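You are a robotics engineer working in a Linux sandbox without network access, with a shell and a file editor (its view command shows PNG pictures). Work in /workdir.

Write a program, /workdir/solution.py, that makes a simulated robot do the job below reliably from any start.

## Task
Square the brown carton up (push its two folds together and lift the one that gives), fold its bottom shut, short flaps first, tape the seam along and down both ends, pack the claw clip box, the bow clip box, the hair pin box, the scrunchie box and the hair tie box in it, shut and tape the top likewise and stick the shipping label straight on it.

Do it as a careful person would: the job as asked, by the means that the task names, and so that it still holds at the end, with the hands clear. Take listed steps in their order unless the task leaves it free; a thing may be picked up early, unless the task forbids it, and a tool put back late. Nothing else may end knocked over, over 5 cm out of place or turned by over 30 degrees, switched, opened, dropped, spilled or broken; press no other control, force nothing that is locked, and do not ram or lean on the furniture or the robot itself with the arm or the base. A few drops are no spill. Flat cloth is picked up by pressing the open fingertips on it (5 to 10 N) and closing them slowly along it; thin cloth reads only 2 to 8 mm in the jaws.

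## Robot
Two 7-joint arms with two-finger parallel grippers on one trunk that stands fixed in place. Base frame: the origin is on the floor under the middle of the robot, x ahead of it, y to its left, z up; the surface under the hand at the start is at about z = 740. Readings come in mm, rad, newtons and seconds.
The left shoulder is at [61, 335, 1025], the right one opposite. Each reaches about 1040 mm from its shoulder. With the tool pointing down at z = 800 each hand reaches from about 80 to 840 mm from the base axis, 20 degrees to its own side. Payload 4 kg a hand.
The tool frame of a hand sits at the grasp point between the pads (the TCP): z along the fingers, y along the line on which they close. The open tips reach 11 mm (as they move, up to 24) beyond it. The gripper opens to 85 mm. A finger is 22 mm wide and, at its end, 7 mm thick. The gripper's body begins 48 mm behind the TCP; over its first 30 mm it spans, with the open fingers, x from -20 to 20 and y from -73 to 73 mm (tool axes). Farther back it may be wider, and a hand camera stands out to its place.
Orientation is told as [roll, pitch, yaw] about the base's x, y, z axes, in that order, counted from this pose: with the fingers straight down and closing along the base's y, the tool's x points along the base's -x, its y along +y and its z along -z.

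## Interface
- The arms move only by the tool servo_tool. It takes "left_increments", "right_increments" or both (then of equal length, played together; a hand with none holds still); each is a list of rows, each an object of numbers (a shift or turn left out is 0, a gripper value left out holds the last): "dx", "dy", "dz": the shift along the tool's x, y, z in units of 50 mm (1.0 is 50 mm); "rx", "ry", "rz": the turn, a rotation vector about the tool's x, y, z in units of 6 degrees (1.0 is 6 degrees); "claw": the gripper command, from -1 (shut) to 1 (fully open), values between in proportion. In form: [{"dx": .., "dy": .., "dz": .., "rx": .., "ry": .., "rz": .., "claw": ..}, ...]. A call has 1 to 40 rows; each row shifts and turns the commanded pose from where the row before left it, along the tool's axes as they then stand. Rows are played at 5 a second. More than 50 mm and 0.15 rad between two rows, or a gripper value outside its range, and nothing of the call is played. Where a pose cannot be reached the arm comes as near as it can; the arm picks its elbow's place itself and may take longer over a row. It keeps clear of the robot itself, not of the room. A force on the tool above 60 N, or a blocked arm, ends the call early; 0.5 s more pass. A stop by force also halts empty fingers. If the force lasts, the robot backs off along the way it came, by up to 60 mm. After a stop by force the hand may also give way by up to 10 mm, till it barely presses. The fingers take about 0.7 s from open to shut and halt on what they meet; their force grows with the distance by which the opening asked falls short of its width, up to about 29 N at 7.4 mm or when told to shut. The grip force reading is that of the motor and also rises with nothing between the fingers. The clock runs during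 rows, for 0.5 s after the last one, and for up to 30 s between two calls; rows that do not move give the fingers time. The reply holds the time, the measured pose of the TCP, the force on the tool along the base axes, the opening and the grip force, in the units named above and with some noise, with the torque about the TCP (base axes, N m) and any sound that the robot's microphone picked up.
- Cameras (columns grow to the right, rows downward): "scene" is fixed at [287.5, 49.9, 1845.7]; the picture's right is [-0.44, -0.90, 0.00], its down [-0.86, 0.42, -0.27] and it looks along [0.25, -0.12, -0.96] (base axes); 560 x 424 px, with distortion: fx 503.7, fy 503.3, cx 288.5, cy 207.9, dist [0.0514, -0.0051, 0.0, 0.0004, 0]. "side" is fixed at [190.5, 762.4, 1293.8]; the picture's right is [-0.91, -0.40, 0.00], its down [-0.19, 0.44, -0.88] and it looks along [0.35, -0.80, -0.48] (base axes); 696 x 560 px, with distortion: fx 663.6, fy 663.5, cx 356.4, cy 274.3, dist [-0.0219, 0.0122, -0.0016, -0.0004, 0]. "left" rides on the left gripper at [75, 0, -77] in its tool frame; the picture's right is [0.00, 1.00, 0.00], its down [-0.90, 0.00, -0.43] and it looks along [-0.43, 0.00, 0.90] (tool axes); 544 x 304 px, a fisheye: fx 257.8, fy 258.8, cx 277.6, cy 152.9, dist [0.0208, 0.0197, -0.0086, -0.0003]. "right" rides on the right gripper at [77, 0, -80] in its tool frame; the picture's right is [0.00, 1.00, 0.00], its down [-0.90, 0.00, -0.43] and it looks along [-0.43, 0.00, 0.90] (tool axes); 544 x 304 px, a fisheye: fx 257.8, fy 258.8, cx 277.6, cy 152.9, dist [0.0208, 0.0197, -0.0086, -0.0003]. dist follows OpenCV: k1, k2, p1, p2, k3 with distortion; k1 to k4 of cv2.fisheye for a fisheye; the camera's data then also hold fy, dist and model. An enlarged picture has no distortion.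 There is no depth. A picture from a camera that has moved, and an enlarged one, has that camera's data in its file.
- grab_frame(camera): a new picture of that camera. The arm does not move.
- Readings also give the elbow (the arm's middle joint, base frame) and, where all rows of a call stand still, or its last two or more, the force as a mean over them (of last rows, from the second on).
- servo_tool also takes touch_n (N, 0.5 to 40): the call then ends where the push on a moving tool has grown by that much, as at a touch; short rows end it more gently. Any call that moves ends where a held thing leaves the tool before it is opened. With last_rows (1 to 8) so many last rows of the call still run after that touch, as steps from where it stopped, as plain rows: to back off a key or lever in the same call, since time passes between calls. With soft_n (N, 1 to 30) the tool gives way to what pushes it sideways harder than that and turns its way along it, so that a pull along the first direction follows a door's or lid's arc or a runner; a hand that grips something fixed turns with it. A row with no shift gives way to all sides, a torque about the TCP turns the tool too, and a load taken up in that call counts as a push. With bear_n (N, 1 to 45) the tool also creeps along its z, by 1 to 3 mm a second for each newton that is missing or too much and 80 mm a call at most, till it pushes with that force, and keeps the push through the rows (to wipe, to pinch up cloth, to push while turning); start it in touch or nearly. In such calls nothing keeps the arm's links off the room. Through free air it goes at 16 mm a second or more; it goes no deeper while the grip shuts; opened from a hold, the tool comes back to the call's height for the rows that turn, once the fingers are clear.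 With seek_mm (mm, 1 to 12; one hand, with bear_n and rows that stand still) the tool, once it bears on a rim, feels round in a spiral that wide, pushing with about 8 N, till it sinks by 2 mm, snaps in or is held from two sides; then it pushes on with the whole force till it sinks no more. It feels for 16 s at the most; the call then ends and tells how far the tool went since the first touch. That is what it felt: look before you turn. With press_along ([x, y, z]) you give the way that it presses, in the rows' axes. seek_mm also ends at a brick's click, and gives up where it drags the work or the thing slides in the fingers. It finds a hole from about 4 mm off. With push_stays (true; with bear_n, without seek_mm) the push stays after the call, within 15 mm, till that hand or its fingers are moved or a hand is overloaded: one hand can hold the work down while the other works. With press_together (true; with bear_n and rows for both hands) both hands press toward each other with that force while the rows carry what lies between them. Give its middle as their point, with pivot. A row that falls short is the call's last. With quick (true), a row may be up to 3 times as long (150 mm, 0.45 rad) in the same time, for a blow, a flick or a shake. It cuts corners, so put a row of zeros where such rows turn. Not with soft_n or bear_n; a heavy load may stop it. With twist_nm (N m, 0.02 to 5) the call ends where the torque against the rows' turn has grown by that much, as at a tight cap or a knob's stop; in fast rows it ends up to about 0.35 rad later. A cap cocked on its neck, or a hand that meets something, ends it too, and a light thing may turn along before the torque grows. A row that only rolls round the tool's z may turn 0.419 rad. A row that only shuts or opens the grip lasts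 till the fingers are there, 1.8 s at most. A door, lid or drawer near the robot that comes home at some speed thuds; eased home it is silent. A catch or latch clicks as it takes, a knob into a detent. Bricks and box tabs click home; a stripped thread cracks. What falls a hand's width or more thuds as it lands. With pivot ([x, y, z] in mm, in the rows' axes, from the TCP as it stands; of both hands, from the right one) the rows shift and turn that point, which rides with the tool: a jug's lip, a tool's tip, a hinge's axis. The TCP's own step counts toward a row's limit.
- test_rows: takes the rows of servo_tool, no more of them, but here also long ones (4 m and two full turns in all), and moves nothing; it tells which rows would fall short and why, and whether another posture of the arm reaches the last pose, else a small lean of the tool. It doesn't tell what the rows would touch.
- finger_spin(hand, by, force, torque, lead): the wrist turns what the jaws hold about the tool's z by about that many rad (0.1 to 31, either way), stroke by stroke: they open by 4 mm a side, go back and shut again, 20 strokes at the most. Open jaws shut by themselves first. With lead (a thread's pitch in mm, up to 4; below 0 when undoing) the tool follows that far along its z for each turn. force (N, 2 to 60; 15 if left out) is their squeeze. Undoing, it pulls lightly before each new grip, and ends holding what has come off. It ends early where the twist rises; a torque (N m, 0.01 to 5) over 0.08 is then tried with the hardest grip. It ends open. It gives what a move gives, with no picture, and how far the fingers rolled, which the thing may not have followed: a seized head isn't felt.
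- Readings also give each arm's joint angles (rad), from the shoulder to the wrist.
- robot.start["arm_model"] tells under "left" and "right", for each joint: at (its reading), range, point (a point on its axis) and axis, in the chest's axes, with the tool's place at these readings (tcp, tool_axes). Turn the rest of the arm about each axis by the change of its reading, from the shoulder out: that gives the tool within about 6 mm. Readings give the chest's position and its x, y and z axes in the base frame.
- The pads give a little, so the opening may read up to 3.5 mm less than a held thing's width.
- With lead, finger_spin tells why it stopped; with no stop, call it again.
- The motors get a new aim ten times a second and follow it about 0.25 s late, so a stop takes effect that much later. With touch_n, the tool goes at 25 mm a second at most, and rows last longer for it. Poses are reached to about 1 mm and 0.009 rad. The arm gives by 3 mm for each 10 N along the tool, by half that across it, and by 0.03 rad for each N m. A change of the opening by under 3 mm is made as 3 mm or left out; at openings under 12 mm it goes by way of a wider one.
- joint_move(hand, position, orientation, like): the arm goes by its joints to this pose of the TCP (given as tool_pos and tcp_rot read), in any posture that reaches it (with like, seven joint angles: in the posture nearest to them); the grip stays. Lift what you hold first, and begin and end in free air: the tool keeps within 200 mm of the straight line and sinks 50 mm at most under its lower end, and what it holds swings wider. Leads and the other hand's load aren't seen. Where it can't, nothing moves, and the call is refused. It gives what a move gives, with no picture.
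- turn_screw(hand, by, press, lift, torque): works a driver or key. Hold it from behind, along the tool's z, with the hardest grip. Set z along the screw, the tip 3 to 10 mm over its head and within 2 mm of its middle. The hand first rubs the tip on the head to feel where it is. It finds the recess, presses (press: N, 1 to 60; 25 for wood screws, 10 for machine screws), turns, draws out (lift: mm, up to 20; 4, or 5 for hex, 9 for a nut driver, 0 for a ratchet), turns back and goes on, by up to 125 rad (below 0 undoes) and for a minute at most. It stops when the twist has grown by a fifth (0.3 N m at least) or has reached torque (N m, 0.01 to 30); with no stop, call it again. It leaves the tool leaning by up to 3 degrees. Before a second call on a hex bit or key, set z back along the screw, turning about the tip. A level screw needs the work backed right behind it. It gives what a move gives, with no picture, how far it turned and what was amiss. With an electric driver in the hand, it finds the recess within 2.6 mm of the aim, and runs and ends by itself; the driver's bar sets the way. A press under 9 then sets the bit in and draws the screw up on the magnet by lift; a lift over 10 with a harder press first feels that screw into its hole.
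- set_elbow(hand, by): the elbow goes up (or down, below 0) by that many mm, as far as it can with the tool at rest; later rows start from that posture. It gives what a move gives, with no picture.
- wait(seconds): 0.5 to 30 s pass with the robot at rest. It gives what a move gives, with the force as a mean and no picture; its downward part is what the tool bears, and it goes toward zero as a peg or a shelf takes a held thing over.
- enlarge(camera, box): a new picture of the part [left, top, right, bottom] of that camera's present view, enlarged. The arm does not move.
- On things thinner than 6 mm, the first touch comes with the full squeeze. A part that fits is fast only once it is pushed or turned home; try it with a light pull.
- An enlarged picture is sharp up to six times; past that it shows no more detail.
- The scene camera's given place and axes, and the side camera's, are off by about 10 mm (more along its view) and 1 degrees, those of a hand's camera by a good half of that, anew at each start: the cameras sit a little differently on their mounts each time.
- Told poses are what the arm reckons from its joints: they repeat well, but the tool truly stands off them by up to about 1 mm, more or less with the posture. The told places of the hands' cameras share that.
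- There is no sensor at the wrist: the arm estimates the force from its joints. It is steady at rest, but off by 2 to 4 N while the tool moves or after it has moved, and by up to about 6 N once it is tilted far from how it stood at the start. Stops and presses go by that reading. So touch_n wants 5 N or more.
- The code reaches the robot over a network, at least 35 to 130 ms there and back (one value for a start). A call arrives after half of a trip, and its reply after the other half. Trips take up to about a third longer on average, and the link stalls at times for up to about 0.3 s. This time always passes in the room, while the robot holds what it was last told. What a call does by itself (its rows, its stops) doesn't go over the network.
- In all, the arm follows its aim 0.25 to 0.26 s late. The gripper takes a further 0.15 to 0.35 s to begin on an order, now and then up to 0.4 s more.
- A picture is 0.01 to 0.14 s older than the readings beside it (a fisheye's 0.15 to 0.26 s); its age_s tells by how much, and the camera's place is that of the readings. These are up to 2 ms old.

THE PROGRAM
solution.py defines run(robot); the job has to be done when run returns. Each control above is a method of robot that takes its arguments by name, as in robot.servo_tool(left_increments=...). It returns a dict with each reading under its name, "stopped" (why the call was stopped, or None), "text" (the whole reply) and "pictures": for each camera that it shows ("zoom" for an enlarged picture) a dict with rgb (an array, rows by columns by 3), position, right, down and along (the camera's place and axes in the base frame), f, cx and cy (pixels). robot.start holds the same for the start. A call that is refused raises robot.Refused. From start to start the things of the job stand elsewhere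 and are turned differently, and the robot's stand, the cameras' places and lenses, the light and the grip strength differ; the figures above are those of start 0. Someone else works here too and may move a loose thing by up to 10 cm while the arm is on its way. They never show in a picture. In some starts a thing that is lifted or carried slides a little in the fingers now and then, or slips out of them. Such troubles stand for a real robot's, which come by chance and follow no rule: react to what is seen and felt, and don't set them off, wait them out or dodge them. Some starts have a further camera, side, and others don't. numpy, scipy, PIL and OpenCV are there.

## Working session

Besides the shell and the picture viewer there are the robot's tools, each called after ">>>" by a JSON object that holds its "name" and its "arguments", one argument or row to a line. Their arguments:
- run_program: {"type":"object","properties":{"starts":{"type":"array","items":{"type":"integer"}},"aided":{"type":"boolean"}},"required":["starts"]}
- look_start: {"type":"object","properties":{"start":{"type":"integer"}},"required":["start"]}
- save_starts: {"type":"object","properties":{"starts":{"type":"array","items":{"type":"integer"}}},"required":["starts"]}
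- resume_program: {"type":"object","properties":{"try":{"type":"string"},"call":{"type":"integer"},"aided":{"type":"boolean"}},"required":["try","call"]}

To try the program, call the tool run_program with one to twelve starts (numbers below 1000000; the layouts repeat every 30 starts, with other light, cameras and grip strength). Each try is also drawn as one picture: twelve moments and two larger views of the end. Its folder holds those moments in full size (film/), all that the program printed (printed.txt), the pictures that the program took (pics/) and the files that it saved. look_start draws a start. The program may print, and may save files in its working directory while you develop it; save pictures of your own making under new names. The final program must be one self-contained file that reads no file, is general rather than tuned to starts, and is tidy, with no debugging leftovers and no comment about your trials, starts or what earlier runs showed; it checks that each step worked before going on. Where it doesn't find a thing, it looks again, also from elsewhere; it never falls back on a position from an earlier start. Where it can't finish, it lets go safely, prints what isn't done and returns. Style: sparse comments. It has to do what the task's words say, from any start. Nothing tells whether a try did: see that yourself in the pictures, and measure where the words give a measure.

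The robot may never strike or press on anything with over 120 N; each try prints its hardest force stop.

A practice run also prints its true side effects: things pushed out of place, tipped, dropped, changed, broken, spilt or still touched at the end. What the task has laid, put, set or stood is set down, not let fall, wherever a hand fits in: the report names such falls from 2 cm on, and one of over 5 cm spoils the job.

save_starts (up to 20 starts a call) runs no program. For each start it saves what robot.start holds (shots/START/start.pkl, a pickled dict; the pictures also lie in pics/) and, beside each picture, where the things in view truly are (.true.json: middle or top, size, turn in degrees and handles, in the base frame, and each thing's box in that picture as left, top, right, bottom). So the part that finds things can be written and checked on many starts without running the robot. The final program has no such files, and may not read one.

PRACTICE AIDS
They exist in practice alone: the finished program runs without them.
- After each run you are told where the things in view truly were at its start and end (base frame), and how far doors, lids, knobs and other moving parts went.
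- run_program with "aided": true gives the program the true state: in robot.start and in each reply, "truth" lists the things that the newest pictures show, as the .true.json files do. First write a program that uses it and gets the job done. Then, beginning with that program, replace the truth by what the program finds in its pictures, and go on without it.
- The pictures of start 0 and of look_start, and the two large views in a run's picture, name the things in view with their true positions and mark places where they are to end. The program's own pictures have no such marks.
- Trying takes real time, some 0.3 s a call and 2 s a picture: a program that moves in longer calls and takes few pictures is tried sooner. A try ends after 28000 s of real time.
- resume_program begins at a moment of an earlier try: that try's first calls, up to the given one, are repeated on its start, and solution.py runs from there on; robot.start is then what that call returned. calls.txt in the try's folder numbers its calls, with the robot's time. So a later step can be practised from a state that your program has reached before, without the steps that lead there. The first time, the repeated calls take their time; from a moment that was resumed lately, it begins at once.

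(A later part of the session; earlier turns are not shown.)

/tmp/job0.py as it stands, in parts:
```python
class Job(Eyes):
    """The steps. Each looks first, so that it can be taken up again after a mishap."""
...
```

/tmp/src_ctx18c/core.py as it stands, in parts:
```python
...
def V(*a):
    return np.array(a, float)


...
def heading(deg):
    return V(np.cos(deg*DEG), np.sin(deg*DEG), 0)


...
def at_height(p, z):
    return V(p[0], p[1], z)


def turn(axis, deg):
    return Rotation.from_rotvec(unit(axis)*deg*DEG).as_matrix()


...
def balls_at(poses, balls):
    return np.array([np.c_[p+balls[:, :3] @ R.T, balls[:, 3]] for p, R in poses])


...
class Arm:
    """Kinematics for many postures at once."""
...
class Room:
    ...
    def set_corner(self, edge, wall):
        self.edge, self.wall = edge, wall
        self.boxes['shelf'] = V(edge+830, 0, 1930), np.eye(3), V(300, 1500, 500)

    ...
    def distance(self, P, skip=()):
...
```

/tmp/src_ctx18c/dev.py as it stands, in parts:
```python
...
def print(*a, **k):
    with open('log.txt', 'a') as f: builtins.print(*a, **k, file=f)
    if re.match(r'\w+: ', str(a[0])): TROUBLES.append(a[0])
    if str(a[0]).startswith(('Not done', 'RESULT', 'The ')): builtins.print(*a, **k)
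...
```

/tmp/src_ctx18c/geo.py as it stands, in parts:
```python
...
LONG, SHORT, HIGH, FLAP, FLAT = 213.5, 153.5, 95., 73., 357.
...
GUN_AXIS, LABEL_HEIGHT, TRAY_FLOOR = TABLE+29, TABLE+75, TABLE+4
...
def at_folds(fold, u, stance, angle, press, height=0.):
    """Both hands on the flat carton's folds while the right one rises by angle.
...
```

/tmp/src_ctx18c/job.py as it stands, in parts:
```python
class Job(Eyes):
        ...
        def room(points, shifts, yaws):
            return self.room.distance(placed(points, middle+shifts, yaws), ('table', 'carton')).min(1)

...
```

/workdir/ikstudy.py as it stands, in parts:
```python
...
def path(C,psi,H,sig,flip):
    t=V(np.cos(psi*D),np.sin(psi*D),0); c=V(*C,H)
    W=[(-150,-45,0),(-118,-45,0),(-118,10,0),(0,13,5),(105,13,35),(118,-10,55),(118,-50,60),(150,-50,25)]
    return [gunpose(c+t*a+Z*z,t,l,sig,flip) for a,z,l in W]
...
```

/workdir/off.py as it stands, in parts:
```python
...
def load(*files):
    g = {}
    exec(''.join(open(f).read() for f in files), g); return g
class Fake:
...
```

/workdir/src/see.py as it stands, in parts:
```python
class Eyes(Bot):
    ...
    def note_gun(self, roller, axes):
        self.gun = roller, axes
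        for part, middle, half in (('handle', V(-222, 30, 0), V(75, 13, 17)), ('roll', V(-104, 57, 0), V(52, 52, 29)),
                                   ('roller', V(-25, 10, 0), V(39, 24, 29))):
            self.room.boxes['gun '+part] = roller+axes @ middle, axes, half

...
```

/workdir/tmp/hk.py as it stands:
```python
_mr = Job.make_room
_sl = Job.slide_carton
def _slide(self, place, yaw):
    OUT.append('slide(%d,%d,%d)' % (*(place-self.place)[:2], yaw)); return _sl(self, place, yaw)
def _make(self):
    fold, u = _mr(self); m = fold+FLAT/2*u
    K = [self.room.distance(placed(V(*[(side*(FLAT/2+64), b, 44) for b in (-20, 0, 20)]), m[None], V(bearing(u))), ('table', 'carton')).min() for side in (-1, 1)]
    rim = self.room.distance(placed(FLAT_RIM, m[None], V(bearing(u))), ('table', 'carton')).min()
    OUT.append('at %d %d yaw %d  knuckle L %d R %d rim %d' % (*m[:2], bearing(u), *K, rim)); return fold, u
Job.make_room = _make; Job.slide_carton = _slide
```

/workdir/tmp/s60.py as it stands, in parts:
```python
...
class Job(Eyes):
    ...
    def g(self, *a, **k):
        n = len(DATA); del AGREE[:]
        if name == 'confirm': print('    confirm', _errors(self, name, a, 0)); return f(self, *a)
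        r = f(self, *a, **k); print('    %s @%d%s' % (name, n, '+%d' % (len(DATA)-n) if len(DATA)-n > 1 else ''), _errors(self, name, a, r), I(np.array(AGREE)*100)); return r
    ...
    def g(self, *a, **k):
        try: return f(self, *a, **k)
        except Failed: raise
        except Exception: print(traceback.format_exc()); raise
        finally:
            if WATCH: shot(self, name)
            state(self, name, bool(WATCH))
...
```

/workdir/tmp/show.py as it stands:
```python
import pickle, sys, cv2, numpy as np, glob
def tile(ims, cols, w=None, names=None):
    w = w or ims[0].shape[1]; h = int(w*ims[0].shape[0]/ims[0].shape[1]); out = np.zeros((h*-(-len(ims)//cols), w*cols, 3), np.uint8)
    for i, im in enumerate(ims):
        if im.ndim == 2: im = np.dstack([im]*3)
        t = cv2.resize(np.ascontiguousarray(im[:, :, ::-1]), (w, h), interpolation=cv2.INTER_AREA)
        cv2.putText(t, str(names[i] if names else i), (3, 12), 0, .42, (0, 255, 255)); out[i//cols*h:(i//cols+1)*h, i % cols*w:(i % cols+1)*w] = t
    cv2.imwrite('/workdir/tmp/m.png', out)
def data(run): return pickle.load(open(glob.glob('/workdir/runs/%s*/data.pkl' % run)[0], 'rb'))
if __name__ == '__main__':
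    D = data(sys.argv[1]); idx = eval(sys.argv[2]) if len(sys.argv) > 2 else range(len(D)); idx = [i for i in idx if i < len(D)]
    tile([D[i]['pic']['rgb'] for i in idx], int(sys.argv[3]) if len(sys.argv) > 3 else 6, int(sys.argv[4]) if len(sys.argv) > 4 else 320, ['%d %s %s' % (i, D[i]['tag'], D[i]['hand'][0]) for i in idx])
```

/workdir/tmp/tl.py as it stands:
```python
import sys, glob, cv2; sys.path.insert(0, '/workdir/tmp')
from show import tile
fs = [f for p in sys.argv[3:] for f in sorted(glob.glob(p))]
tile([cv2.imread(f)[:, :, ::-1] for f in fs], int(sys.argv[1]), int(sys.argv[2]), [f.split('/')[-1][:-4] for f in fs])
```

```bash
cd /workdir && cat >> tmp/hk.py <<'EOF'
_st = Job.steps
Job.steps = lambda self: _st(self)[:int(__import__('os').environ.get('LAST', 2))]
EOF
time HOOK=tmp/hk.py LAST=3 timeout 500 python3 sim.py | cut -c1-220 | tee /tmp/hk_old.txt
```

```text
0 ok slide(-54,-18,-94) at 464 -106 yaw -94  knuckle L 48 R 10 rim 13 
1 ok slide(-12,-30,-82) at 389 -115 yaw -82  knuckle L 34 R 5 rim 24 
2 ok slide(6,78,-82) at 397 -34 yaw -82  knuckle L -2 R 6 rim 11 
3 ok slide(24,18,-78) at 490 -110 yaw -78  knuckle L 19 R 6 rim 4 
4 ok slide(-36,-48,-90) at 479 -120 yaw -90  knuckle L 45 R 83 rim 49 
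5 ok at 530 -46 yaw -95  knuckle L 59 R 6 rim 6 
6 ok slide(-24,-36,-90) at 471 -98 yaw -90  knuckle L 44 R 6 rim 8 
7 ok at 461 -25 yaw -96  knuckle L 44 R 6 rim 28 
8 ok slide(-48,-24,-78) at 479 6 yaw -78  knuckle L 13 R 6 rim 3 
9 ok slide(-72,0,-90) at 414 -69 yaw -90  knuckle L 69 R 43 rim 22 
10 ok slide(-48,-54,-90) at 411 -81 yaw -90  knuckle L 50 R 18 rim 13 set_creases0:l:7:[7 pole/ball4 @0/6]
11 ok slide(-36,-60,-90) at 561 8 yaw -90  knuckle L 45 R 6 rim 52 
12 ok slide(-18,0,-78) at 533 -122 yaw -78  knuckle L 41 R 6 rim 30 
13 ok at 429 -58 yaw -98  knuckle L 38 R 38 rim 10 
14 ok slide(-12,-42,-90) at 452 -38 yaw -90  knuckle L 61 R 78 rim 50 
15 ok slide(-36,54,-86) at 394 -118 yaw -86  knuckle L 35 R 5 rim 55 
16 ok slide(-90,-42,-90) at 446 -24 yaw -90  knuckle L 44 R 6 rim 42 
17 ok slide(-24,-24,-90) at 453 -85 yaw -90  knuckle L 37 R 15 rim 8 
18 ok slide(-72,-54,-90) at 498 -32 yaw -90  knuckle L 35 R 5 rim 44 
19 ok slide(-18,-48,-90) at 602 -121 yaw -90  knuckle L 51 R 6 rim 31 
20 ok slide(-30,60,-90) at 566 -124 yaw -90  knuckle L 30 R 27 rim 66 
21 ok slide(12,18,-90) at 495 -65 yaw -90  knuckle L 46 R 10 rim 10 
22 ok slide(-66,30,-90) at 459 -66 yaw -90  knuckle L 0 R 6 rim 14 
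23 ok slide(-12,-30,-90) at 477 -125 yaw -90  knuckle L 28 R 20 rim 63 
24 ok slide(0,-6,-90) at 451 14 yaw -90  knuckle L 56 R 6 rim 39 
25 ok slide(-18,-42,-82) at 555 -172 yaw -82  knuckle L 25 R 20 rim 32 
26 ok slide(-42,-6,-78) at 523 -118 yaw -78  knuckle L 42 R 56 rim 59 
27 ok slide(-6,-18,-78) at 402 -163 yaw -78  knuckle L 32 R 6 rim 39 
28 ok slide(-24,6,-90) at 412 13 yaw -90  knuckle L 34 R 5 rim 30 
29 ok at 580 -86 yaw -81  knuckle L 40 R 6 rim 17 
real	5m7.206s
user	9m44.698s
sys	0m2.833s
```

```bash
cd /workdir && cat src/see_sim.py | head -60; ls runs/115_start597/pics | grep true | head -3; python3 - <<'EOF'
import pickle, json, glob
A = pickle.load(open('/workdir/tmp/layouts.pkl', 'rb'))
for k in (27,22,1):
    print(k, str(A[k])[:900])
for n in ('082_left','087_left','089_right','098_left','103_left','105_right','128_left','227_left'):
    j=json.load(open(f'runs/115_start597/pics/{n}.json')); print(n, j['position'], j['along'], j['right'])
EOF
```

```text
def fit_gun(views, pose, *a, **k): return pose, 1
def fit_box(views, name, pose, *a): return pose, 1
def fit_label(views, pose, *a): return pose, 1
def fit_carton(views, *a): return a, 1
def stands_out(*a): return V(1, 1)
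def wood_tint(v): return 0
def fit_mount(v): c = TRUTH['brown carton']; return np.r_[(V(*c['centre'])+75*heading(c['yaw']))[:2], c['yaw'], np.zeros(6)], 1
def largest(v, z, name): return 0, V(*TRUTH['brown carton' if name == 'card' else name]['centre'])
def table_corners(v): return V(LAYOUT[0], LAYOUT[1], 0), 0
def find_leaflet(v): l = TRUTH['carton leaflet']; R = turn(Z, l['yaw']); return (at_height(l['centre'], TABLE)-96*R[:, 1], R), 1
def find_tray(v): t = TRUTH['white order tray']; return at_height(t['centre'], 0), t['yaw']
def search_label(v): l = TRUTH['shipping label']; yield (V(*l['centre']), turn(Z, l['yaw']+90)), 1
def search_gun(v): g = TRUTH['blue tape gun']; G = turn(Z, g['yaw']); yield (at_height(g['handles'][0], GUN_AXIS)+G @ V(235, -30, 0), G), 1
def search_box(v, name, f): b = TRUTH[name]; yield (V(*b['centre']), turn(Z, b['yaw'])), 1
def search_carton(v, place, axis, rolls, shear, flaps): yield (place, axis, rolls[0], shear, flaps), 1
class NoView:
    def settle(s, *a): pass
    def within(s, *a): return s
class Eyes(Eyes):
    asked = ()
    def view(self, h): v = NoView(); v.pose = self.pose(h); return v
    def is_packed(self, name):
        self.see_carton('right'); self.asked += (name,); return self.asked.count(name) > 1
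27 {'brown carton': {'name': 'brown carton', 'centre': [395.0, -72.0, 742.0], 'size': [210.0, 91.0, 4.0], 'yaw': -80.0, 'tilt': 0, 'foot_top_z': [740.0, 743.0], 'box': [329, 326, 350, 334]}, 'claw clip box': {'name': 'claw clip box', 'centre': [360.0, -456.0, 761.0], 'size': [85.0, 46.0, 34.0], 'yaw': 13.0, 'tilt': 0, 'foot_top_z': [744.0, 778.0], 'box': [460, 283, 477, 299]}, 'brown carton inside': {'name': 'brown carton inside', 'top': [355.0, -79.0, 818.0], 'size': [198.0, 138.0], 'yaw': -80.0}, 'bow clip box': {'name': 'bow clip box', 'centre': [456.0, -439.0, 757.0], 'size': [80.0, 50.0, 26.0], 'yaw': 8.0, 'tilt': 0, 'foot_top_z': [744.0, 770.0], 'box': [424, 278, 439, 291]}, 'hair pin box': {'name': 'hair pin box', 'centre': [369.0, -523.0, 754.0], 'size': [70.0, 36.0, 20.0], 'yaw': 9.0, 'tilt': 0, 'foot_top_z': [744.0, 764.0], 'box': [463, 282, 486, 295]}, 'scrunchie box': {'name': '
22 {'brown carton': {'name': 'brown carton', 'centre': [523.0, -22.0, 742.0], 'size': [210.0, 91.0, 4.0], 'yaw': -88.0, 'tilt': 0, 'foot_top_z': [740.0, 743.0], 'box': [300, 363, 360, 378]}, 'claw clip box': {'name': 'claw clip box', 'centre': [409.0, -443.0, 761.0], 'size': [85.0, 46.0, 34.0], 'yaw': 86.0, 'tilt': 0, 'foot_top_z': [744.0, 778.0], 'box': [444, 256, 477, 283]}, 'brown carton inside': {'name': 'brown carton inside', 'top': [483.0, -24.0, 818.0], 'size': [198.0, 138.0], 'yaw': -88.0}, 'bow clip box': {'name': 'bow clip box', 'centre': [421.0, -345.0, 757.0], 'size': [80.0, 50.0, 26.0], 'yaw': 81.0, 'tilt': 0, 'foot_top_z': [744.0, 770.0], 'box': [421, 270, 459, 292]}, 'hair pin box': {'name': 'hair pin box', 'centre': [476.0, -453.0, 754.0], 'size': [70.0, 36.0, 20.0], 'yaw': 82.0, 'tilt': 0, 'foot_top_z': [744.0, 764.0], 'box': [419, 259, 447, 275]}, 'scrunchie box': {'name':
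1 {'brown carton': {'name': 'brown carton', 'centre': [383.0, -13.0, 742.0], 'size': [210.0, 91.0, 4.0], 'yaw': -76.0, 'tilt': 0, 'foot_top_z': [740.0, 743.0], 'box': [330, 349, 397, 362]}, 'claw clip box': {'name': 'claw clip box', 'centre': [395.0, -437.0, 761.0], 'size': [85.0, 46.0, 34.0], 'yaw': 43.0, 'tilt': 0, 'foot_top_z': [744.0, 778.0], 'box': [324, 194, 369, 222]}, 'brown carton inside': {'name': 'brown carton inside', 'top': [345.0, -22.0, 818.0], 'size': [198.0, 138.0], 'yaw': -76.0}, 'bow clip box': {'name': 'bow clip box', 'centre': [470.0, -375.0, 757.0], 'size': [80.0, 50.0, 26.0], 'yaw': 38.0, 'tilt': 0, 'foot_top_z': [744.0, 770.0], 'box': [285, 207, 332, 233]}, 'hair pin box': {'name': 'hair pin box', 'centre': [436.0, -491.0, 754.0], 'size': [70.0, 36.0, 20.0], 'yaw': 39.0, 'tilt': 0, 'foot_top_z': [744.0, 764.0], 'box': [310, 193, 343, 210]}, 'scrunchie box': {'name':
082_left [377.5, -151.3, 1141.6] [-0.0011, -0.0005, -1.0] [0.1647, -0.9864, 0.0003]
087_left [458.2, 14.2, 993.6] [-0.4208, -0.0758, -0.904] [0.1728, -0.9849, 0.0022]
089_right [505.7, -263.1, 994.5] [-0.4235, -0.0698, -0.9032] [0.1707, -0.9853, -0.0038]
098_left [414.2, -123.4, 1141.7] [-0.0016, 0.0029, -1.0] [0.0013, -1.0, -0.0029]
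103_left [519.9, 96.7, 972.7] [-0.4239, -0.2364, -0.8743] [0.0054, -0.966, 0.2586]
105_right [521.0, -375.5, 967.7] [-0.4324, 0.23, -0.8718] [0.0067, -0.9661, -0.2581]
128_left [519.1, 95.1, 972.7] [-0.4247, -0.2358, -0.8741] [0.0024, -0.9658, 0.2593]
227_left [520.1, 96.6, 971.7] [-0.4342, -0.2385, -0.8687] [0.0095, -0.9655, 0.2603]
```

```bash
cd /workdir && python3 - <<'EOF'
import pickle, json, glob
A = pickle.load(open('/workdir/tmp/layouts.pkl', 'rb'))
for k in (27,22,1):
    print(k, A[k]['blue tape gun'], A[k]['edges'], A[k]['white order tray'], A[k]['carton leaflet'])
EOF
ls -d runs/*start{27,57,87,117,147,177,207,237,267,297,327,357,387,417,447,477,507,537,567} 2>/dev/null; cat off.py; sed -n 1160,1222p solution.py; ls tmp/*.py | tr '\n' ' '
```

```text
27 {'name': 'blue tape gun', 'centre': [417.0, 138.0, 769.0], 'size': [307.0, 125.0, 58.0], 'yaw': -3.0, 'tilt': 0, 'foot_top_z': [740.0, 798.0], 'handles': [[323.0, 126.0, 769.0]], 'box': [271, 306, 334, 347]} (np.float64(216.0), np.float64(-732.0), np.float64(508.0)) {'name': 'white order tray', 'centre': [419.0, -511.0, 747.0], 'size': [215.0, 205.0, 14.0], 'yaw': 11.0, 'tilt': 0, 'foot_top_z': [740.0, 754.0], 'box': [419, 274, 489, 303]} {'centre': [np.float64(716.0), np.float64(-82.0), 873], 'yaw': -90, 'guess': 1}
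22 {'name': 'blue tape gun', 'centre': [516.0, 177.0, 769.0], 'size': [307.0, 125.0, 58.0], 'yaw': -1.0, 'tilt': 0, 'foot_top_z': [740.0, 798.0], 'handles': [[422.0, 162.0, 769.0]], 'box': [208, 315, 365, 386]} (np.float64(296.0), np.float64(-700.0), np.float64(536.0)) {'name': 'white order tray', 'centre': [479.0, -401.0, 747.0], 'size': [215.0, 205.0, 14.0], 'yaw': 84.0, 'tilt': 0, 'foot_top_z': [740.0, 754.0], 'box': [361, 259, 484, 299]} {'centre': [np.float64(796.0), np.float64(-50.0), 873], 'yaw': -90, 'guess': 1}
1 {'name': 'blue tape gun', 'centre': [414.0, 195.0, 769.0], 'size': [307.0, 125.0, 58.0], 'yaw': -6.0, 'tilt': 0, 'foot_top_z': [740.0, 798.0], 'handles': [[319.0, 188.0, 769.0]], 'box': [300, 345, 554, 451]} (np.float64(196.0), np.float64(-668.0), np.float64(560.0)) {'name': 'white order tray', 'centre': [474.0, -456.0, 747.0], 'size': [215.0, 205.0, 14.0], 'yaw': 41.0, 'tilt': 0, 'foot_top_z': [740.0, 754.0], 'box': [242, 189, 377, 240]} {'name': 'carton leaflet', 'centre': [733.0, -28.0, 873.0], 'size': [420.0, 193.0, 265.0], 'yaw': -77.0, 'tilt': 0, 'foot_top_z': [740.0, 1005.0], 'box': [98, 57, 349, 320]}
runs/066_start87
runs/086_start207
runs/087_start207
runs/088_start207
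runs/091_start237
runs/093_start237
runs/100_start417
import pickle, json, sys, types
def load(*files):
    g = {}
    exec(''.join(open(f).read() for f in files), g); return g
class Fake:
    class Refused(Exception): pass
    def __init__(s, k): s.start = pickle.load(open(f'/workdir/shots/{k}/start.pkl', 'rb'))
def truth(k):
    import glob
    T = {}
    for f in sorted(glob.glob(f'/workdir/shots/{k}/pics/*.true.json')):
        for t in json.load(open(f))['things']: T[t['name']] = t
    return T
        return found

    # The first look round

    def calibrate(self, h):
        side = 1 if h == 'left' else -1

        def look(target, tilt, distance, up):
            target = at_height(target+self.random.normal(0, 15, 3), TABLE)
            return self.look(h, target, tilt-Z, distance, [heading(side*(up+d)) for d in (0, 30, -30)])

        def settle(error, margin):
            for view in views:
                view.settle(error, wood, margin)

        self.mount.pop(h, None)
        views = [look(V(x, side*y, 0), ahead*X, 430, up)
                 for x, y, ahead, up in ((470, 240, 0, 90), (480, 280, 0, 0), (640, 140, .4, -20))]
        wood = wood_tint(views)
        settle(np.zeros(6), 25)
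        carton = largest(views, TABLE, 'card')[1]
        self.room.put('leaflet', carton+400*X, 0, (400, 900, 265))
        views += [look(carton, *how) for how in ((0*X, 260, 0), (-.2*side*Y, 310, -80), (.3*X, 420, -125))]
        settle(np.zeros(6), 25)
        x, agree = fit_mount(views)
        if agree < .9:
            raise Failed(f'the {h} camera does not show the flat carton plainly')
        settle(x[3:], 3)
        self.mount[h] = x[3:], wood
        self.place, self.axis = at_height(x, TABLE), heading(x[2])
        return views

    def survey(self):
        self.room.put('things', V(560, 0, 0), 0, (700, 1500, 110))
        self.room.put('leaflet', V(880, 0, 0), 0, (400, 900, 265))
        for _ in range(2):
            middles, radii = self.arm['right'].balls(self.joints('right')[None])
            self.room.wall = min(NEAREST_WALL, (middles[0, :, 1]-radii).min()-20)
            self.park('right', 85)
        views = self.calibrate('left')
        self.park('left')
        views += self.calibrate('right')
        near, far = table_corners(views)
        on_table = [view.within(near, far) for view in views]
        found = {'leaflet': find_leaflet(on_table), 'label': best_fit(search_label(views)), 'gun': best_fit(search_gun(views))}
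        for name, (_, agree) in found.items():
            if agree < .75:
                raise Failed(f'the {name} is not plainly seen')
        self.boxes = {name: largest(views, TABLE+30, name)[1] for name in BOXES}
        self.tray = find_tray(on_table)
        self.room.set_corner(*near[:2])
        self.room.drop('things')
        self.room.put('tray', *self.tray, (218, 212, 38))
        self.note_leaflet(*found['leaflet'][0])
        self.note_label(*found['label'][0])
        self.note_gun(*found['gun'][0])

    def note_leaflet(self, edge, axes):
        R = axes @ turn(X, -33)
        self.room.boxes['leaflet'] = edge+axes @ V(0, 87, 133)+60*R[:, 1], R, V(212, 60, 160)

    # The carton

tmp/a.py tmp/col.py tmp/col2.py tmp/d1.py tmp/d2.py tmp/d3.py tmp/e.py tmp/ed.py tmp/ed1.py tmp/ed2.py tmp/ed3.py tmp/ed4.py tmp/ed5.py tmp/ed6.py tmp/ed7.py tmp/ed8.py tmp/ed9.py tmp/far.py tmp/g1.py tmp/g2.py tmp/g3.py tmp/gunmap.py tmp/hk.py tmp/jm.py tmp/k9.py tmp/l.py tmp/lag.py tmp/lag2.py tmp/lay.py tmp/lay2.py tmp/lay3.py tmp/logs.py tmp/map1.py tmp/map2.py tmp/map3.py tmp/map4.py tmp/mr.py tmp/op.py tmp/op2.py tmp/op3.py tmp/pin.py tmp/pin2.py tmp/pin3.py tmp/pin4.py tmp/q.py tmp/ref.py tmp/s60.py tmp/show.py tmp/st1.py tmp/st2.py tmp/st3.py tmp/st4.py tmp/st5.py tmp/sub.py tmp/t1.py tmp/t2.py tmp/t3.py tmp/t4.py tmp/t5.py tmp/tl.py tmp/tr.py tmp/v.py tmp/v1.py tmp/v10.py tmp/v11.py tmp/v12.py tmp/v2.py tmp/v3.py tmp/v4.py tmp/v460.py tmp/v5.py tmp/v6.py tmp/v6b.py tmp/v7.py tmp/v8.py tmp/v9.py tmp/vt.py tmp/w.py 
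```

```bash
cd /workdir && grep -n "def balls_at" -A8 solution.py; grep -n "def tip_reach" -A5 solution.py; grep -n "def placed" -A6 solution.py; sed -n 136,202p solution.py; grep -n "def hand_room" -A10 solution.py; grep -n "^FLAT" solution.py; cat tmp/mr.py | head -40
```

```text
98:def balls_at(poses, balls):
99-    return np.array([np.c_[p+balls[:, :3] @ R.T, balls[:, 3]] for p, R in poses])
100-
101-
102-def tip_reach(gap):
103-    return 24.3-57*(1-np.sqrt(1-(gap/114-.103)**2))
104-
105-
106-def at_tip(tip, R, gap=0.):
102:def tip_reach(gap):
103-    return 24.3-57*(1-np.sqrt(1-(gap/114-.103)**2))
104-
105-
106-def at_tip(tip, R, gap=0.):
107-    return tip-R[:, 2]*tip_reach(gap), R
72:def placed(points, places, yaws):
73-    """The points, turned and shifted to each of the places."""
74-    turns = Rotation.from_rotvec(np.outer(yaws*DEG, Z)).as_matrix()
75-    return np.einsum('kij,...j->k...i', turns, points)+places.reshape(-1, *[1]*(points.ndim-1), 3)
76-
77-
78-def rotvec(R):
class Arm:
    """Kinematics for many postures at once."""
    WRIST = V((0, 0, -309, 58), (0, 0, -215, 50))
    RADII = V(58, 60, 52, 52, 58, 50, 48)
    HAND = V((-10, 0, -108, 47), (0, 42, -65, 30), (0, -42, -65, 30), (84, 0, -102, 21), (58, 0, -157, 35))

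    def __init__(self, start, hand):
        m = start['arm_model'][hand]
        origin, axes = V(*start['chest position']), np.array(start['chest axes']).T
        self.zero = V(*m['at'])
        self.low, self.high = np.array(m['range']).T
        self.points = np.array(m['point']) @ axes.T+origin
        self.axes = unit(np.array(m['axis'])) @ axes.T
        self.tcp, self.tool = axes @ m['tcp']+origin, axes @ np.array(m['tool_axes']).T
        self.cross = np.array([np.cross(a, np.eye(3)).T for a in self.axes])
        self.shoulder = self.points[1]
        self.load, self.gap, self.bend = NO_LOAD, 85., 0
        self.refused = np.zeros((0, 7))

    def forward(self, Q):
        d = (Q-self.zero)[:, :, None, None]
        turns = np.eye(3)+np.sin(d)*self.cross+(1-np.cos(d))*(self.cross @ self.cross)
        R, t = np.tile(np.eye(3), (len(Q), 1, 1)), np.zeros((len(Q), 3))
        P, A = [], []
        for i in range(7):
            P.append(R @ self.points[i]+t)
            A.append(R @ self.axes[i])
            R = R @ turns[:, i]
            t = P[-1]-R @ self.points[i]
        return R @ self.tcp+t, R @ self.tool, np.stack(P, 1), np.stack(A, 1)

    def motion(self, Q):
        """The tool's pose, and how it moves with each joint."""
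        p, R, P, A = self.forward(Q)
        return p, R, np.concatenate([np.cross(A, p[:, None]-P)/300, A], 2)

    def solve(self, Q, pose, rounds):
        """Moves the joints as little as possible, as the arm's own control does."""
        for k in range(rounds+1):
            p, R, Jt = self.motion(Q)
            e = np.c_[(pose[0]-p)/300, rotvec(pose[1] @ R.transpose(0, 2, 1))]
            if k == rounds:
                return Q, norm(e)
            dq = (Jt @ np.linalg.solve(Jt.transpose(0, 2, 1) @ Jt+1e-3*np.eye(6), e[..., None]))[..., 0]
            dq *= np.minimum(1, .4/(np.abs(dq).max(1, keepdims=True)+1e-9))
            Q = np.clip(Q+dq, self.low, self.high)

    def comfort(self, Q):
        """The margin from the joints' ends, from singular postures, and from a straight or wrongly bent wrist."""
        ends, agility = np.minimum(Q-self.low, self.high-Q).min(1), np.linalg.svd(self.motion(Q)[2], compute_uv=False)[:, -1]
        return np.minimum.reduce([250*ends, 400*agility-25, 12+70*np.abs(Q[:, 5])*(self.bend*Q[:, 5] >= 0)])

    def elbow(self, joints):
        return self.forward(joints[None])[2][0, 3]

    def hand(self):
        return np.r_[[(0, 0, 0, 22+.35*self.gap)], self.HAND, self.load]

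    def balls(self, Q):
        """Middles and radii of balls that cover the links, the fingertips, the hand and its load."""
        p, R, P, _ = self.forward(Q)
        shoulder, elbow, wrist, flange = P[:, 1], P[:, 3], P[:, 5], P[:, 6]
        links = np.stack([.4*shoulder+.6*elbow, elbow, (2*elbow+wrist)/3, (elbow+2*wrist)/3, wrist, (wrist+flange)/2, flange], 1)
        hand = self.hand()
        return np.concatenate([links, p[:, None]+hand[:, :3] @ R.transpose(0, 2, 1)], 1), np.r_[self.RADII, hand[:, 3]]


381:    def hand_room(self, poses):
382-        """How near the gripper comes to anything but the table and the carton."""
383-        B = balls_at(poses, Arm.HAND)
384-        return (self.room.distance(B[..., :3], ('table', 'carton'))-B[..., 3]).min()
385-
386-    def follow(self, h, Q, start, route, touch=None, alone=False):
387-        """Where each posture ends on this route, and its least margin on the way."""
388-        arm, margin = self.arm[h], np.full(len(Q), 1e3)
389-        for pose in dense({h: start}, {h: route}, 50, 10)[h]:
390-            Q, miss = arm.solve(Q, pose, 3)
391-            margin = np.minimum.reduce([margin, arm.comfort(Q), self.clearance(h, Q, touch, alone), 100-miss*2e4])
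565:FLAT_RIM = V(*[(a, b, 5) for a in np.linspace(-FLAT/2, FLAT/2, 13) for b in np.linspace(-118, 118, 9)
import sys, glob; sys.path[:0]=['tmp','.']
from off import *
src=open('src/job.py').read()
a=src.index("            press = [at_tip(middle+z*Z"); b=src.index("        raise Failed('no room beside")
src=src[:a]+"""            print('  at',middle[:2].round(),round(yaw),'room %.1f'%room_at_folds(0*Z[None], V(yaw))[0],'parts',[round(float(x)) for x in (room(fingers,0*Z[None],V(yaw))[0],room(wrist,0*Z[None],V(yaw))[0]-45)],'plan',shifts[best][:2],yaws[best],'margin %.1f'%margin[best],'folds %.1f rim %.1f'%(room_at_folds(shifts[best][None],yaws[best][None])[0],room(rim,shifts[best][None],yaws[best][None])[0]), 'best margin %.1f'%margin.max(), moves[margin.argmax()]); return
"""+src[b:]
open('/tmp/j.py','w').write(src)
G=load('src/core.py','src/geo.py','src/vision.py','src/shapes.py','src/see.py','/tmp/j.py'); globals().update(G)
for run in sys.argv[1:]:
    d=glob.glob('runs/'+run)[0]; k=int(d.split('start')[1])%30
    S=pickle.loads(pickle.load(open(d+'/states.pkl','rb'))[1][1]); D=pickle.load(open(d+'/data.pkl','rb'))
    J=Job(Fake(k)); J.room.__dict__.update(S['room']); print(run, 'grip', )
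    for w in [w for w in D if w['tag']=='confirm_carton' and w['me']['roll']==0 and w['me']['shear']<10][:7]:
        J.place,J.axis=w['me']['place'],w['me']['axis']; r=J.make_room()
        if r: print('  ok at',J.place.round(),round(bearing(J.axis)))
```

```bash
cd /workdir && cat > tmp/mr2.py <<'EOF'
import sys, glob; sys.path[:0]=['tmp','.']
from off import *
G=load('src/core.py','src/geo.py','src/vision.py','src/shapes.py','src/see.py','src/job.py'); globals().update(G)
A = pickle.load(open('/workdir/tmp/layouts.pkl', 'rb'))
J=Job(Fake(27)); g=A[27]['blue tape gun']; R=turn(Z,g['yaw']); J.note_gun(at_height(g['handles'][0], GUN_AXIS)+R @ V(235, -30, 0), R); J.room.set_corner(216,-732)
print({k:(v[0].round(),v[2]) for k,v in J.room.boxes.items() if 'gun' in k}, FLAT)
u=heading(-90); m=V(414,-123,740); fold=m-FLAT/2*u
for side in (1,-1):
    P=at_folds(fold,u,(side,0),0,-7); B=balls_at(P,Arm.HAND)[0]; print(fold, P[0][0].round(), B.round(), (J.room.distance(B[:,:3],('table',))-B[:,3]).round())
# measure the roll and the fold in the pictures
import cv2
for n,pts in (('103_left',[(179,119,793),(209,110,743),(63,119,793)]),('227_left',[(148,119,793),(209,110,743),(36,119,793)])):
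    j=json.load(open(f'runs/115_start597/pics/{n}.json'))
    K=np.array([[j['f'],0,j['cx']],[0,j['fy'],j['cy']],[0,0,1]])
    for x,y,z in pts:
        a=cv2.fisheye.undistortPoints(np.array([[[x*544/440,y*544/440]]]),K,np.array(j['dist']))[0,0]
        d=a[0]*V(*j['right'])+a[1]*V(*j['down'])+V(*j['along']); p=V(*j['position']); print(n,(p+d*(z-p[2])/d[2]).round())
EOF
python3 tmp/mr2.py; sed -n 60,130p runs/115_start597/calls.txt | tr '\n' ';'
```

```text
{'gun handle': (array([336., 125., 769.]), array([75., 13., 17.])), 'gun roll': (array([455., 146., 769.]), array([52., 52., 29.])), 'gun roller': (array([532.,  95., 769.]), array([39., 24., 29.]))} 357.0
[414.   55.5 740. ] [414.  76. 765.] [[404. 104. 869.  47.]
 [414.  52. 839.  30.]
 [414. 133. 817.  30.]
 [498. 102. 864.  21.]
 [472. 116. 917.  35.]] [ 24.  30. -11.  45.  84.]
[414.   55.5 740. ] [414.  76. 765.] [[424. 104. 869.  47.]
 [414. 133. 817.  30.]
 [414.  52. 839.  30.]
 [330. 102. 864.  21.]
 [356. 116. 917.  35.]] [ 24. -11.  30.  57.  92.]
103_left [443.  92. 793.]
103_left [429.  54. 743.]
103_left [456. 205. 793.]
227_left [444. 120. 793.]
227_left [426.  53. 743.]
227_left [458. 236. 793.]
60 95.3 s servo_tool;61 96.4 s wait;62 96.5 s grab_frame;63 116.3 s servo_tool;64 119.8 s servo_tool;65 120.8 s wait;66 121.0 s grab_frame;67 124.6 s servo_tool;68 126.6 s servo_tool;69 127.8 s wait;70 127.8 s grab_frame;71 129.0 s wait;72 129.1 s grab_frame;73 131.2 s servo_tool;74 137.6 s servo_tool;75 139.6 s servo_tool;76 141.9 s servo_tool;77 143.9 s servo_tool;78 145.1 s wait;79 145.2 s grab_frame;80 148.7 s servo_tool;81 150.8 s servo_tool;82 152.0 s wait;83 152.1 s grab_frame;84 153.2 s wait;85 153.3 s grab_frame;86 155.2 s servo_tool;87 156.4 s servo_tool;88 158.1 s wait;89 160.3 s servo_tool;90 161.9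 s servo_tool;91 163.8 s servo_tool;92 166.1 s servo_tool;93 167.7 s servo_tool;94 169.9 s servo_tool;95 171.6 s servo_tool;96 173.9 s servo_tool;97 174.9 s servo_tool;98 176.1 s servo_tool;99 179.4 s servo_tool;100 180.5 s wait;101 180.6 s grab_frame;102 184.1 s servo_tool;103 186.8 s servo_tool;104 187.9 s wait;105 188.0 s grab_frame;106 189.1 s wait;107 189.2 s grab_frame;108 191.1 s servo_tool;109 192.4 s servo_tool;110 194.1 s wait;111 196.3 s servo_tool;112 197.9 s servo_tool;113 199.9 s servo_tool;114 202.1 s servo_tool;115 203.8 s servo_tool;116 205.8 s servo_tool;117 207.5 s servo_tool;118 209.8 s servo_tool;119 210.8 s servo_tool;120 211.9 s servo_tool;121 215.2 s servo_tool;122 216.3 s wait;123 216.4 s grab_frame;124 219.9 s servo_tool;125 222.1 s servo_tool;126 223.2 s wait;127 223.3 s grab_frame;128 224.5 s wait;129 224.6 s grab_frame;130 226.5 s servo_tool;
```

```bash
cd /workdir && grep -n "^class View" -A62 solution.py; grep -n "def view(self" -A32 solution.py;  grep -n "^def search_gun" -B32 -A28 solution.py; grep -n "^def best_fit" -A14 solution.py; cat runs/115_start597/pics/015_left.json; grep -l "pics/" tmp/*.py
```

```text
795:class View:
796-    """A hand camera's picture, the rays of its pixels and their colours."""
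797-
798-    def __init__(self, picture, pose, gap):
799-        self.rgb, self.pose, self.gap = picture['rgb'], pose, gap
800-        self.told = picture['position'], np.column_stack([picture[k] for k in ('right', 'down', 'along')])
801-        self.focus, self.centre, self.bend = V(picture['f'], picture['fy']), V(picture['cx'], picture['cy']), V(*picture['dist'])
802-        self.local = self.unbend(np.dstack(np.indices(self.rgb.shape[:2])[::-1]))
803-        r, g, b = np.log(cv2.GaussianBlur(np.float32(self.rgb), (0, 0), .8)+3).transpose(2, 0, 1)
804-        self.light, self.tint = (r+g+b)/3, r-b+1j*(g-(r+b)/2)
805-        self.bright = ramp(self.light-np.percentile(self.light, 80)+.5, .3)
806-        self.settle(np.zeros(6), 0, 30)
807-
808-    def unbend(self, pixels):
809-        d = (pixels-self.centre)/self.focus
810-        angles = np.linspace(0, 1.3, 200)
811-        r = norm(d)[..., None]+1e-9
812-        angle = np.interp(r, angles*np.polyval([*self.bend[::-1], 1], angles**2), angles)
813-        return np.concatenate([d/r*np.sin(angle), np.cos(angle)], -1)
814-
815-    def mounted(self, error):
816-        p, R = self.told
817-        return p+R @ error[:3], R @ Rotation.from_rotvec(error[3:]*DEG).as_matrix()
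818-
819-    def settle(self, error, wood, margin=3):
820-        """Takes the error of the camera's mount and the tint of the wood into account."""
821-        self.place, self.axes = self.mounted(error)
822-        self.rays = np.float32(self.local @ self.axes.T)
823-        colour = self.tint-wood+(.28+.04j)
824-        self.hue, self.strength = np.angle(colour)/DEG, np.abs(colour)
825-        half, (p, R) = self.gap/2, self.pose
826-        finger = block((-11, 11), (half, half+13), (-20, tip_reach(self.gap)))
827-        knuckle = np.r_[block((-14, 14), (half, half+25), [-18]), block((-20, 20), (0, half/5+62), [-55])]
828-        gripper = [p+(part*(1, side, 1)) @ R.T for part in (finger, knuckle) for side in (1, -1)]
829-        self.clear = self.outside(gripper, self.rays) > margin
830-        self.clear &= self.light > 2.5
831-
832-    def within(self, low, high):
833-        """The same view, without what lies beyond the table's corners."""
834-        part = copy(self)
835-        spots = (self.place+self.rays*(TABLE-self.place[2])/np.minimum(self.rays[..., 2:], -.01))[..., :2]
836-        part.clear = self.clear & np.all((spots > low[:2]+8) & (spots < high[:2]-8), -1)
837-        return part
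838-
839-    def outside(self, parts, rays):
840-        """How many pixels each ray passes outside of these convex parts."""
841-        nearest = np.inf
842-        for part in parts:
843-            d = unit(part-self.place)
844-            flat = d @ frame(d.mean(0), self.axes[:, 0]+.3*self.axes[:, 1])
845-            rim = d[cv2.convexHull(np.float32(flat[:, :2]/flat[:, 2:]), returnPoints=False)[:, 0]]
846-            normals = np.cross(np.roll(rim, -1, 0), rim)
847-            nearest = np.minimum(nearest, (np.float32(unit(normals)) @ rays.reshape(-1, 3).T).max(0))
848-        return self.focus[0]*nearest.reshape(rays.shape[:-1])
849-
850-    def share(self, *colours):
851-        total = np.zeros(self.hue.shape)
852-        for colour in colours:
853-            hue, tolerance, least, most = COLOURS[colour]
854-            total += np.minimum.reduce([ramp(tolerance-np.abs(wrap(self.hue-hue)), 6), ramp(self.strength-least, .1),
855-                                        ramp(most-self.strength, .1), self.bright+(colour != 'white')])
856-        return np.minimum(total, 1)
857-
1126:    def view(self, h):
1127-        self.wait(.5)
1128-        view = View(self.call('grab_frame', camera=h)['pictures'][h], self.pose(h), self.gap(h))
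1129-        if h in self.mount:
1130-            view.settle(*self.mount[h])
1131-        return view
1132-
1133-    def look(self, h, target, along, distance, ups):
1134-        other = HANDS[h == 'left']
1135-        if norm((self.aim[other][0]-target)[:2]) < 330:
1136-            self.park(other)
1137-        self.stage(h, self.choose(h, [[viewpoint(target, along, distance, up)] for up in ups], ()), 85, ())
1138-        return self.view(h)
1139-
1140-    def find(self, name, h, search, target, distance, ups, along=-Z, middle=lambda found: found[0], good=GOOD):
1141-        """Looks again, from elsewhere, until the thing is plainly seen near the picture's middle."""
1142-        self.views = []
1143-        for k in range(6):
1144-            with suppress(NoWay):
1145-                self.views = [self.look(h, target, along, distance, ups[k:]+ups[:k])]+self.views[:2]
1146-                found, agree = search(self.views)
1147-                if agree > .6:
1148-                    off, target = norm((middle(found)-target)[:2]), at_height(middle(found), target[2])
1149-                    if agree > max(GOOD, good-.03*k) and off < 60:
1150-                        return found
1151-                else:
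1152-                    distance = 420
1153-            along = .35*heading(100+140*k)-Z
1154-        raise Failed(f'the {name} is not plainly seen')
1155-
1156-    def confirm(self, name, place, fitted, within=11):
1157-        found, agree = fitted
1158-        if agree < .7 or norm((found[0]-place)[:2]) > within:
1026-# How the gun can come to lie: its turn about the handle, the rise of its nose, and the handle's height.
1027-GUN_LIES = (0, 0, 29), (180, 6, 21), (-90, -25, 131), (-90, 20, 34), (90, 6, 17)
1028-
1029-
1030-def fit_gun(views, pose, ground=('wood',), **freedom):
1031-    """The roll's outside is glossy and may mirror the ground, so it need not show its colour."""
1032-    facing = unit(views[0].place-pose[0]-pose[1] @ GUN_ROLL.mean(0)) @ pose[1][:, 2]
1033-    hub, face = [drum(-102, 56, radius, [25.3*np.sign(facing)]) for radius in (37.6, 54.3)]
1034-    parts = [[GUN_HANDLE, hub], [GUN_HANDLE, face]] if abs(facing) > .5 else [[GUN_HANDLE], [GUN_HANDLE, GUN_ROLL, GUN_NOSE]]
1035-    layers = (('blue',), (*ground, 'tape')), ((), ground), (('blue', 'tape'), ())
1036-    return fit_body(views, layers, parts+[[GUN_HANDLE, GUN_ROLL, GUN_NOSE]], pose, **freedom)
1037-
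1038-
1039-def best_fit(fits, enough=.92):
1040-    """The first of these fits that agrees well with the pictures, or else the best."""
1041-    best = None, 0
1042-    with suppress(Failed):
1043-        for found in fits:
1044-            best = max(best, found, key=lambda pair: pair[1])
1045-            if best[1] > enough:
1046-                break
1047-    return best
1048-
1049-
1050-def search_box(views, name, floor_at):
1051-    _, middle, yaw, _ = largest(views, TABLE+25, name)
1052-    for spread in (ON_TABLE, TUMBLED)[:len(views)]:
1053-        for lying in (np.eye(3), turn(X, 90), turn(Z, 90) @ turn(Y, 90)):
1054-            pose = at_height(middle, floor_at(middle)+np.abs(lying[2]) @ BOXES[name]/2), turn(Z, yaw) @ lying
1055-            yield fit_box(views, name, pose, spread)
1056-
1057-
1058:def search_gun(views):
1059-    for over, rise, height in GUN_LIES:
1060-        handles = [(middle, yaw+way) for area, middle, yaw, width in patches(chart(views, TABLE+height+14, 'blue') > .4)
1061-                   if area > 900 and width < 50 for way in (0, 180)]
1062-        rolls = chart(views, TABLE+50, 'blue', 'tape', 'card')
1063-        handles.sort(key=lambda h: -rolls[norm(MAP-h[0]-135*heading(h[1])) < 60].sum())
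1064-        for handle, yaw in handles[:2]:
1065-            R = turn(Z, yaw) @ turn(Y, -rise) @ turn(X, over)
1066-            pose = at_height(handle, TABLE+height)-R @ GUN_HANDLE.mean(0), R
1067-            yield fit_gun(views, pose, spread=FALLEN if over else ON_TABLE)
1068-
1069-
1070-def search_label(views):
1071-    found = [patch for patch in patches(chart(views, LABEL_HEIGHT, 'white') > .5) if patch[1][1] > 0 and 2000 < patch[0] < 12000]
1072-    for _, middle, yaw, _ in sorted(found, key=lambda patch: abs(patch[0]-6500))[:4]:
1073-        yield fit_label(views, (at_height(middle, LABEL_HEIGHT), turn(Z, wrap(yaw, 180))))
1074-
1075-
1076-def table_corners(views):
1077-    wood = cv2.morphologyEx(np.uint8(chart(views, TABLE, 'wood') > .5), cv2.MORPH_OPEN, np.ones((7, 7)))
1078-    rows, columns = np.flatnonzero(wood.sum(1) > 40), np.flatnonzero(wood.sum(0) > 30)
1079-    if len(rows) < 130 or len(columns) < 300:
1080-        raise Failed('too little of the table is in sight')
1081-    return MAP[rows[0], columns[0]], MAP[rows[-1], columns[-1]]
1082-
1083-
1084-def find_tray(views):
1085-    boxes = largest(views, TABLE+25, *BOXES)[1]
1086-    for area, middle, yaw, _ in patches(chart(views, TABLE+10, 'grey', *BOXES) > .5):
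1039:def best_fit(fits, enough=.92):
1040-    """The first of these fits that agrees well with the pictures, or else the best."""
1041-    best = None, 0
1042-    with suppress(Failed):
1043-        for found in fits:
1044-            best = max(best, found, key=lambda pair: pair[1])
1045-            if best[1] > enough:
1046-                break
1047-    return best
1048-
1049-
1050-def search_box(views, name, floor_at):
1051-    _, middle, yaw, _ = largest(views, TABLE+25, name)
1052-    for spread in (ON_TABLE, TUMBLED)[:len(views)]:
1053-        for lying in (np.eye(3), turn(X, 90), turn(Z, 90) @ turn(Y, 90)):
{"position": [473.3, 237.2, 1172.5], "right": [1.0, -0.0038, -0.0009], "down": [-0.0038, -1.0, -0.0067], "along": [-0.0008, 0.0068, -1.0], "f": 257.8, "cx": 277.6, "cy": 152.9, "fy": 258.8, "dist": [0.0208, 0.0197, -0.0086, -0.0003], "model": "fisheye", "age_s": 0.232}tmp/d1.py
tmp/mr2.py
tmp/pin.py
tmp/v.py
tmp/v460.py
```

```bash
cd /workdir && d=runs/115_start597/pics; python3 tmp/tl.py 4 330 $d/015_left.png $d/018_left.png $d/023_left.png $d/033_left.png $d/039_left.png $d/046_left.png $d/054_right.png $d/058_right.png $d/061_right.png $d/066_right.png $d/073_right.png $d/077_right.png $d/082_left.png $d/087_left.png
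```

```text
(no output)
```

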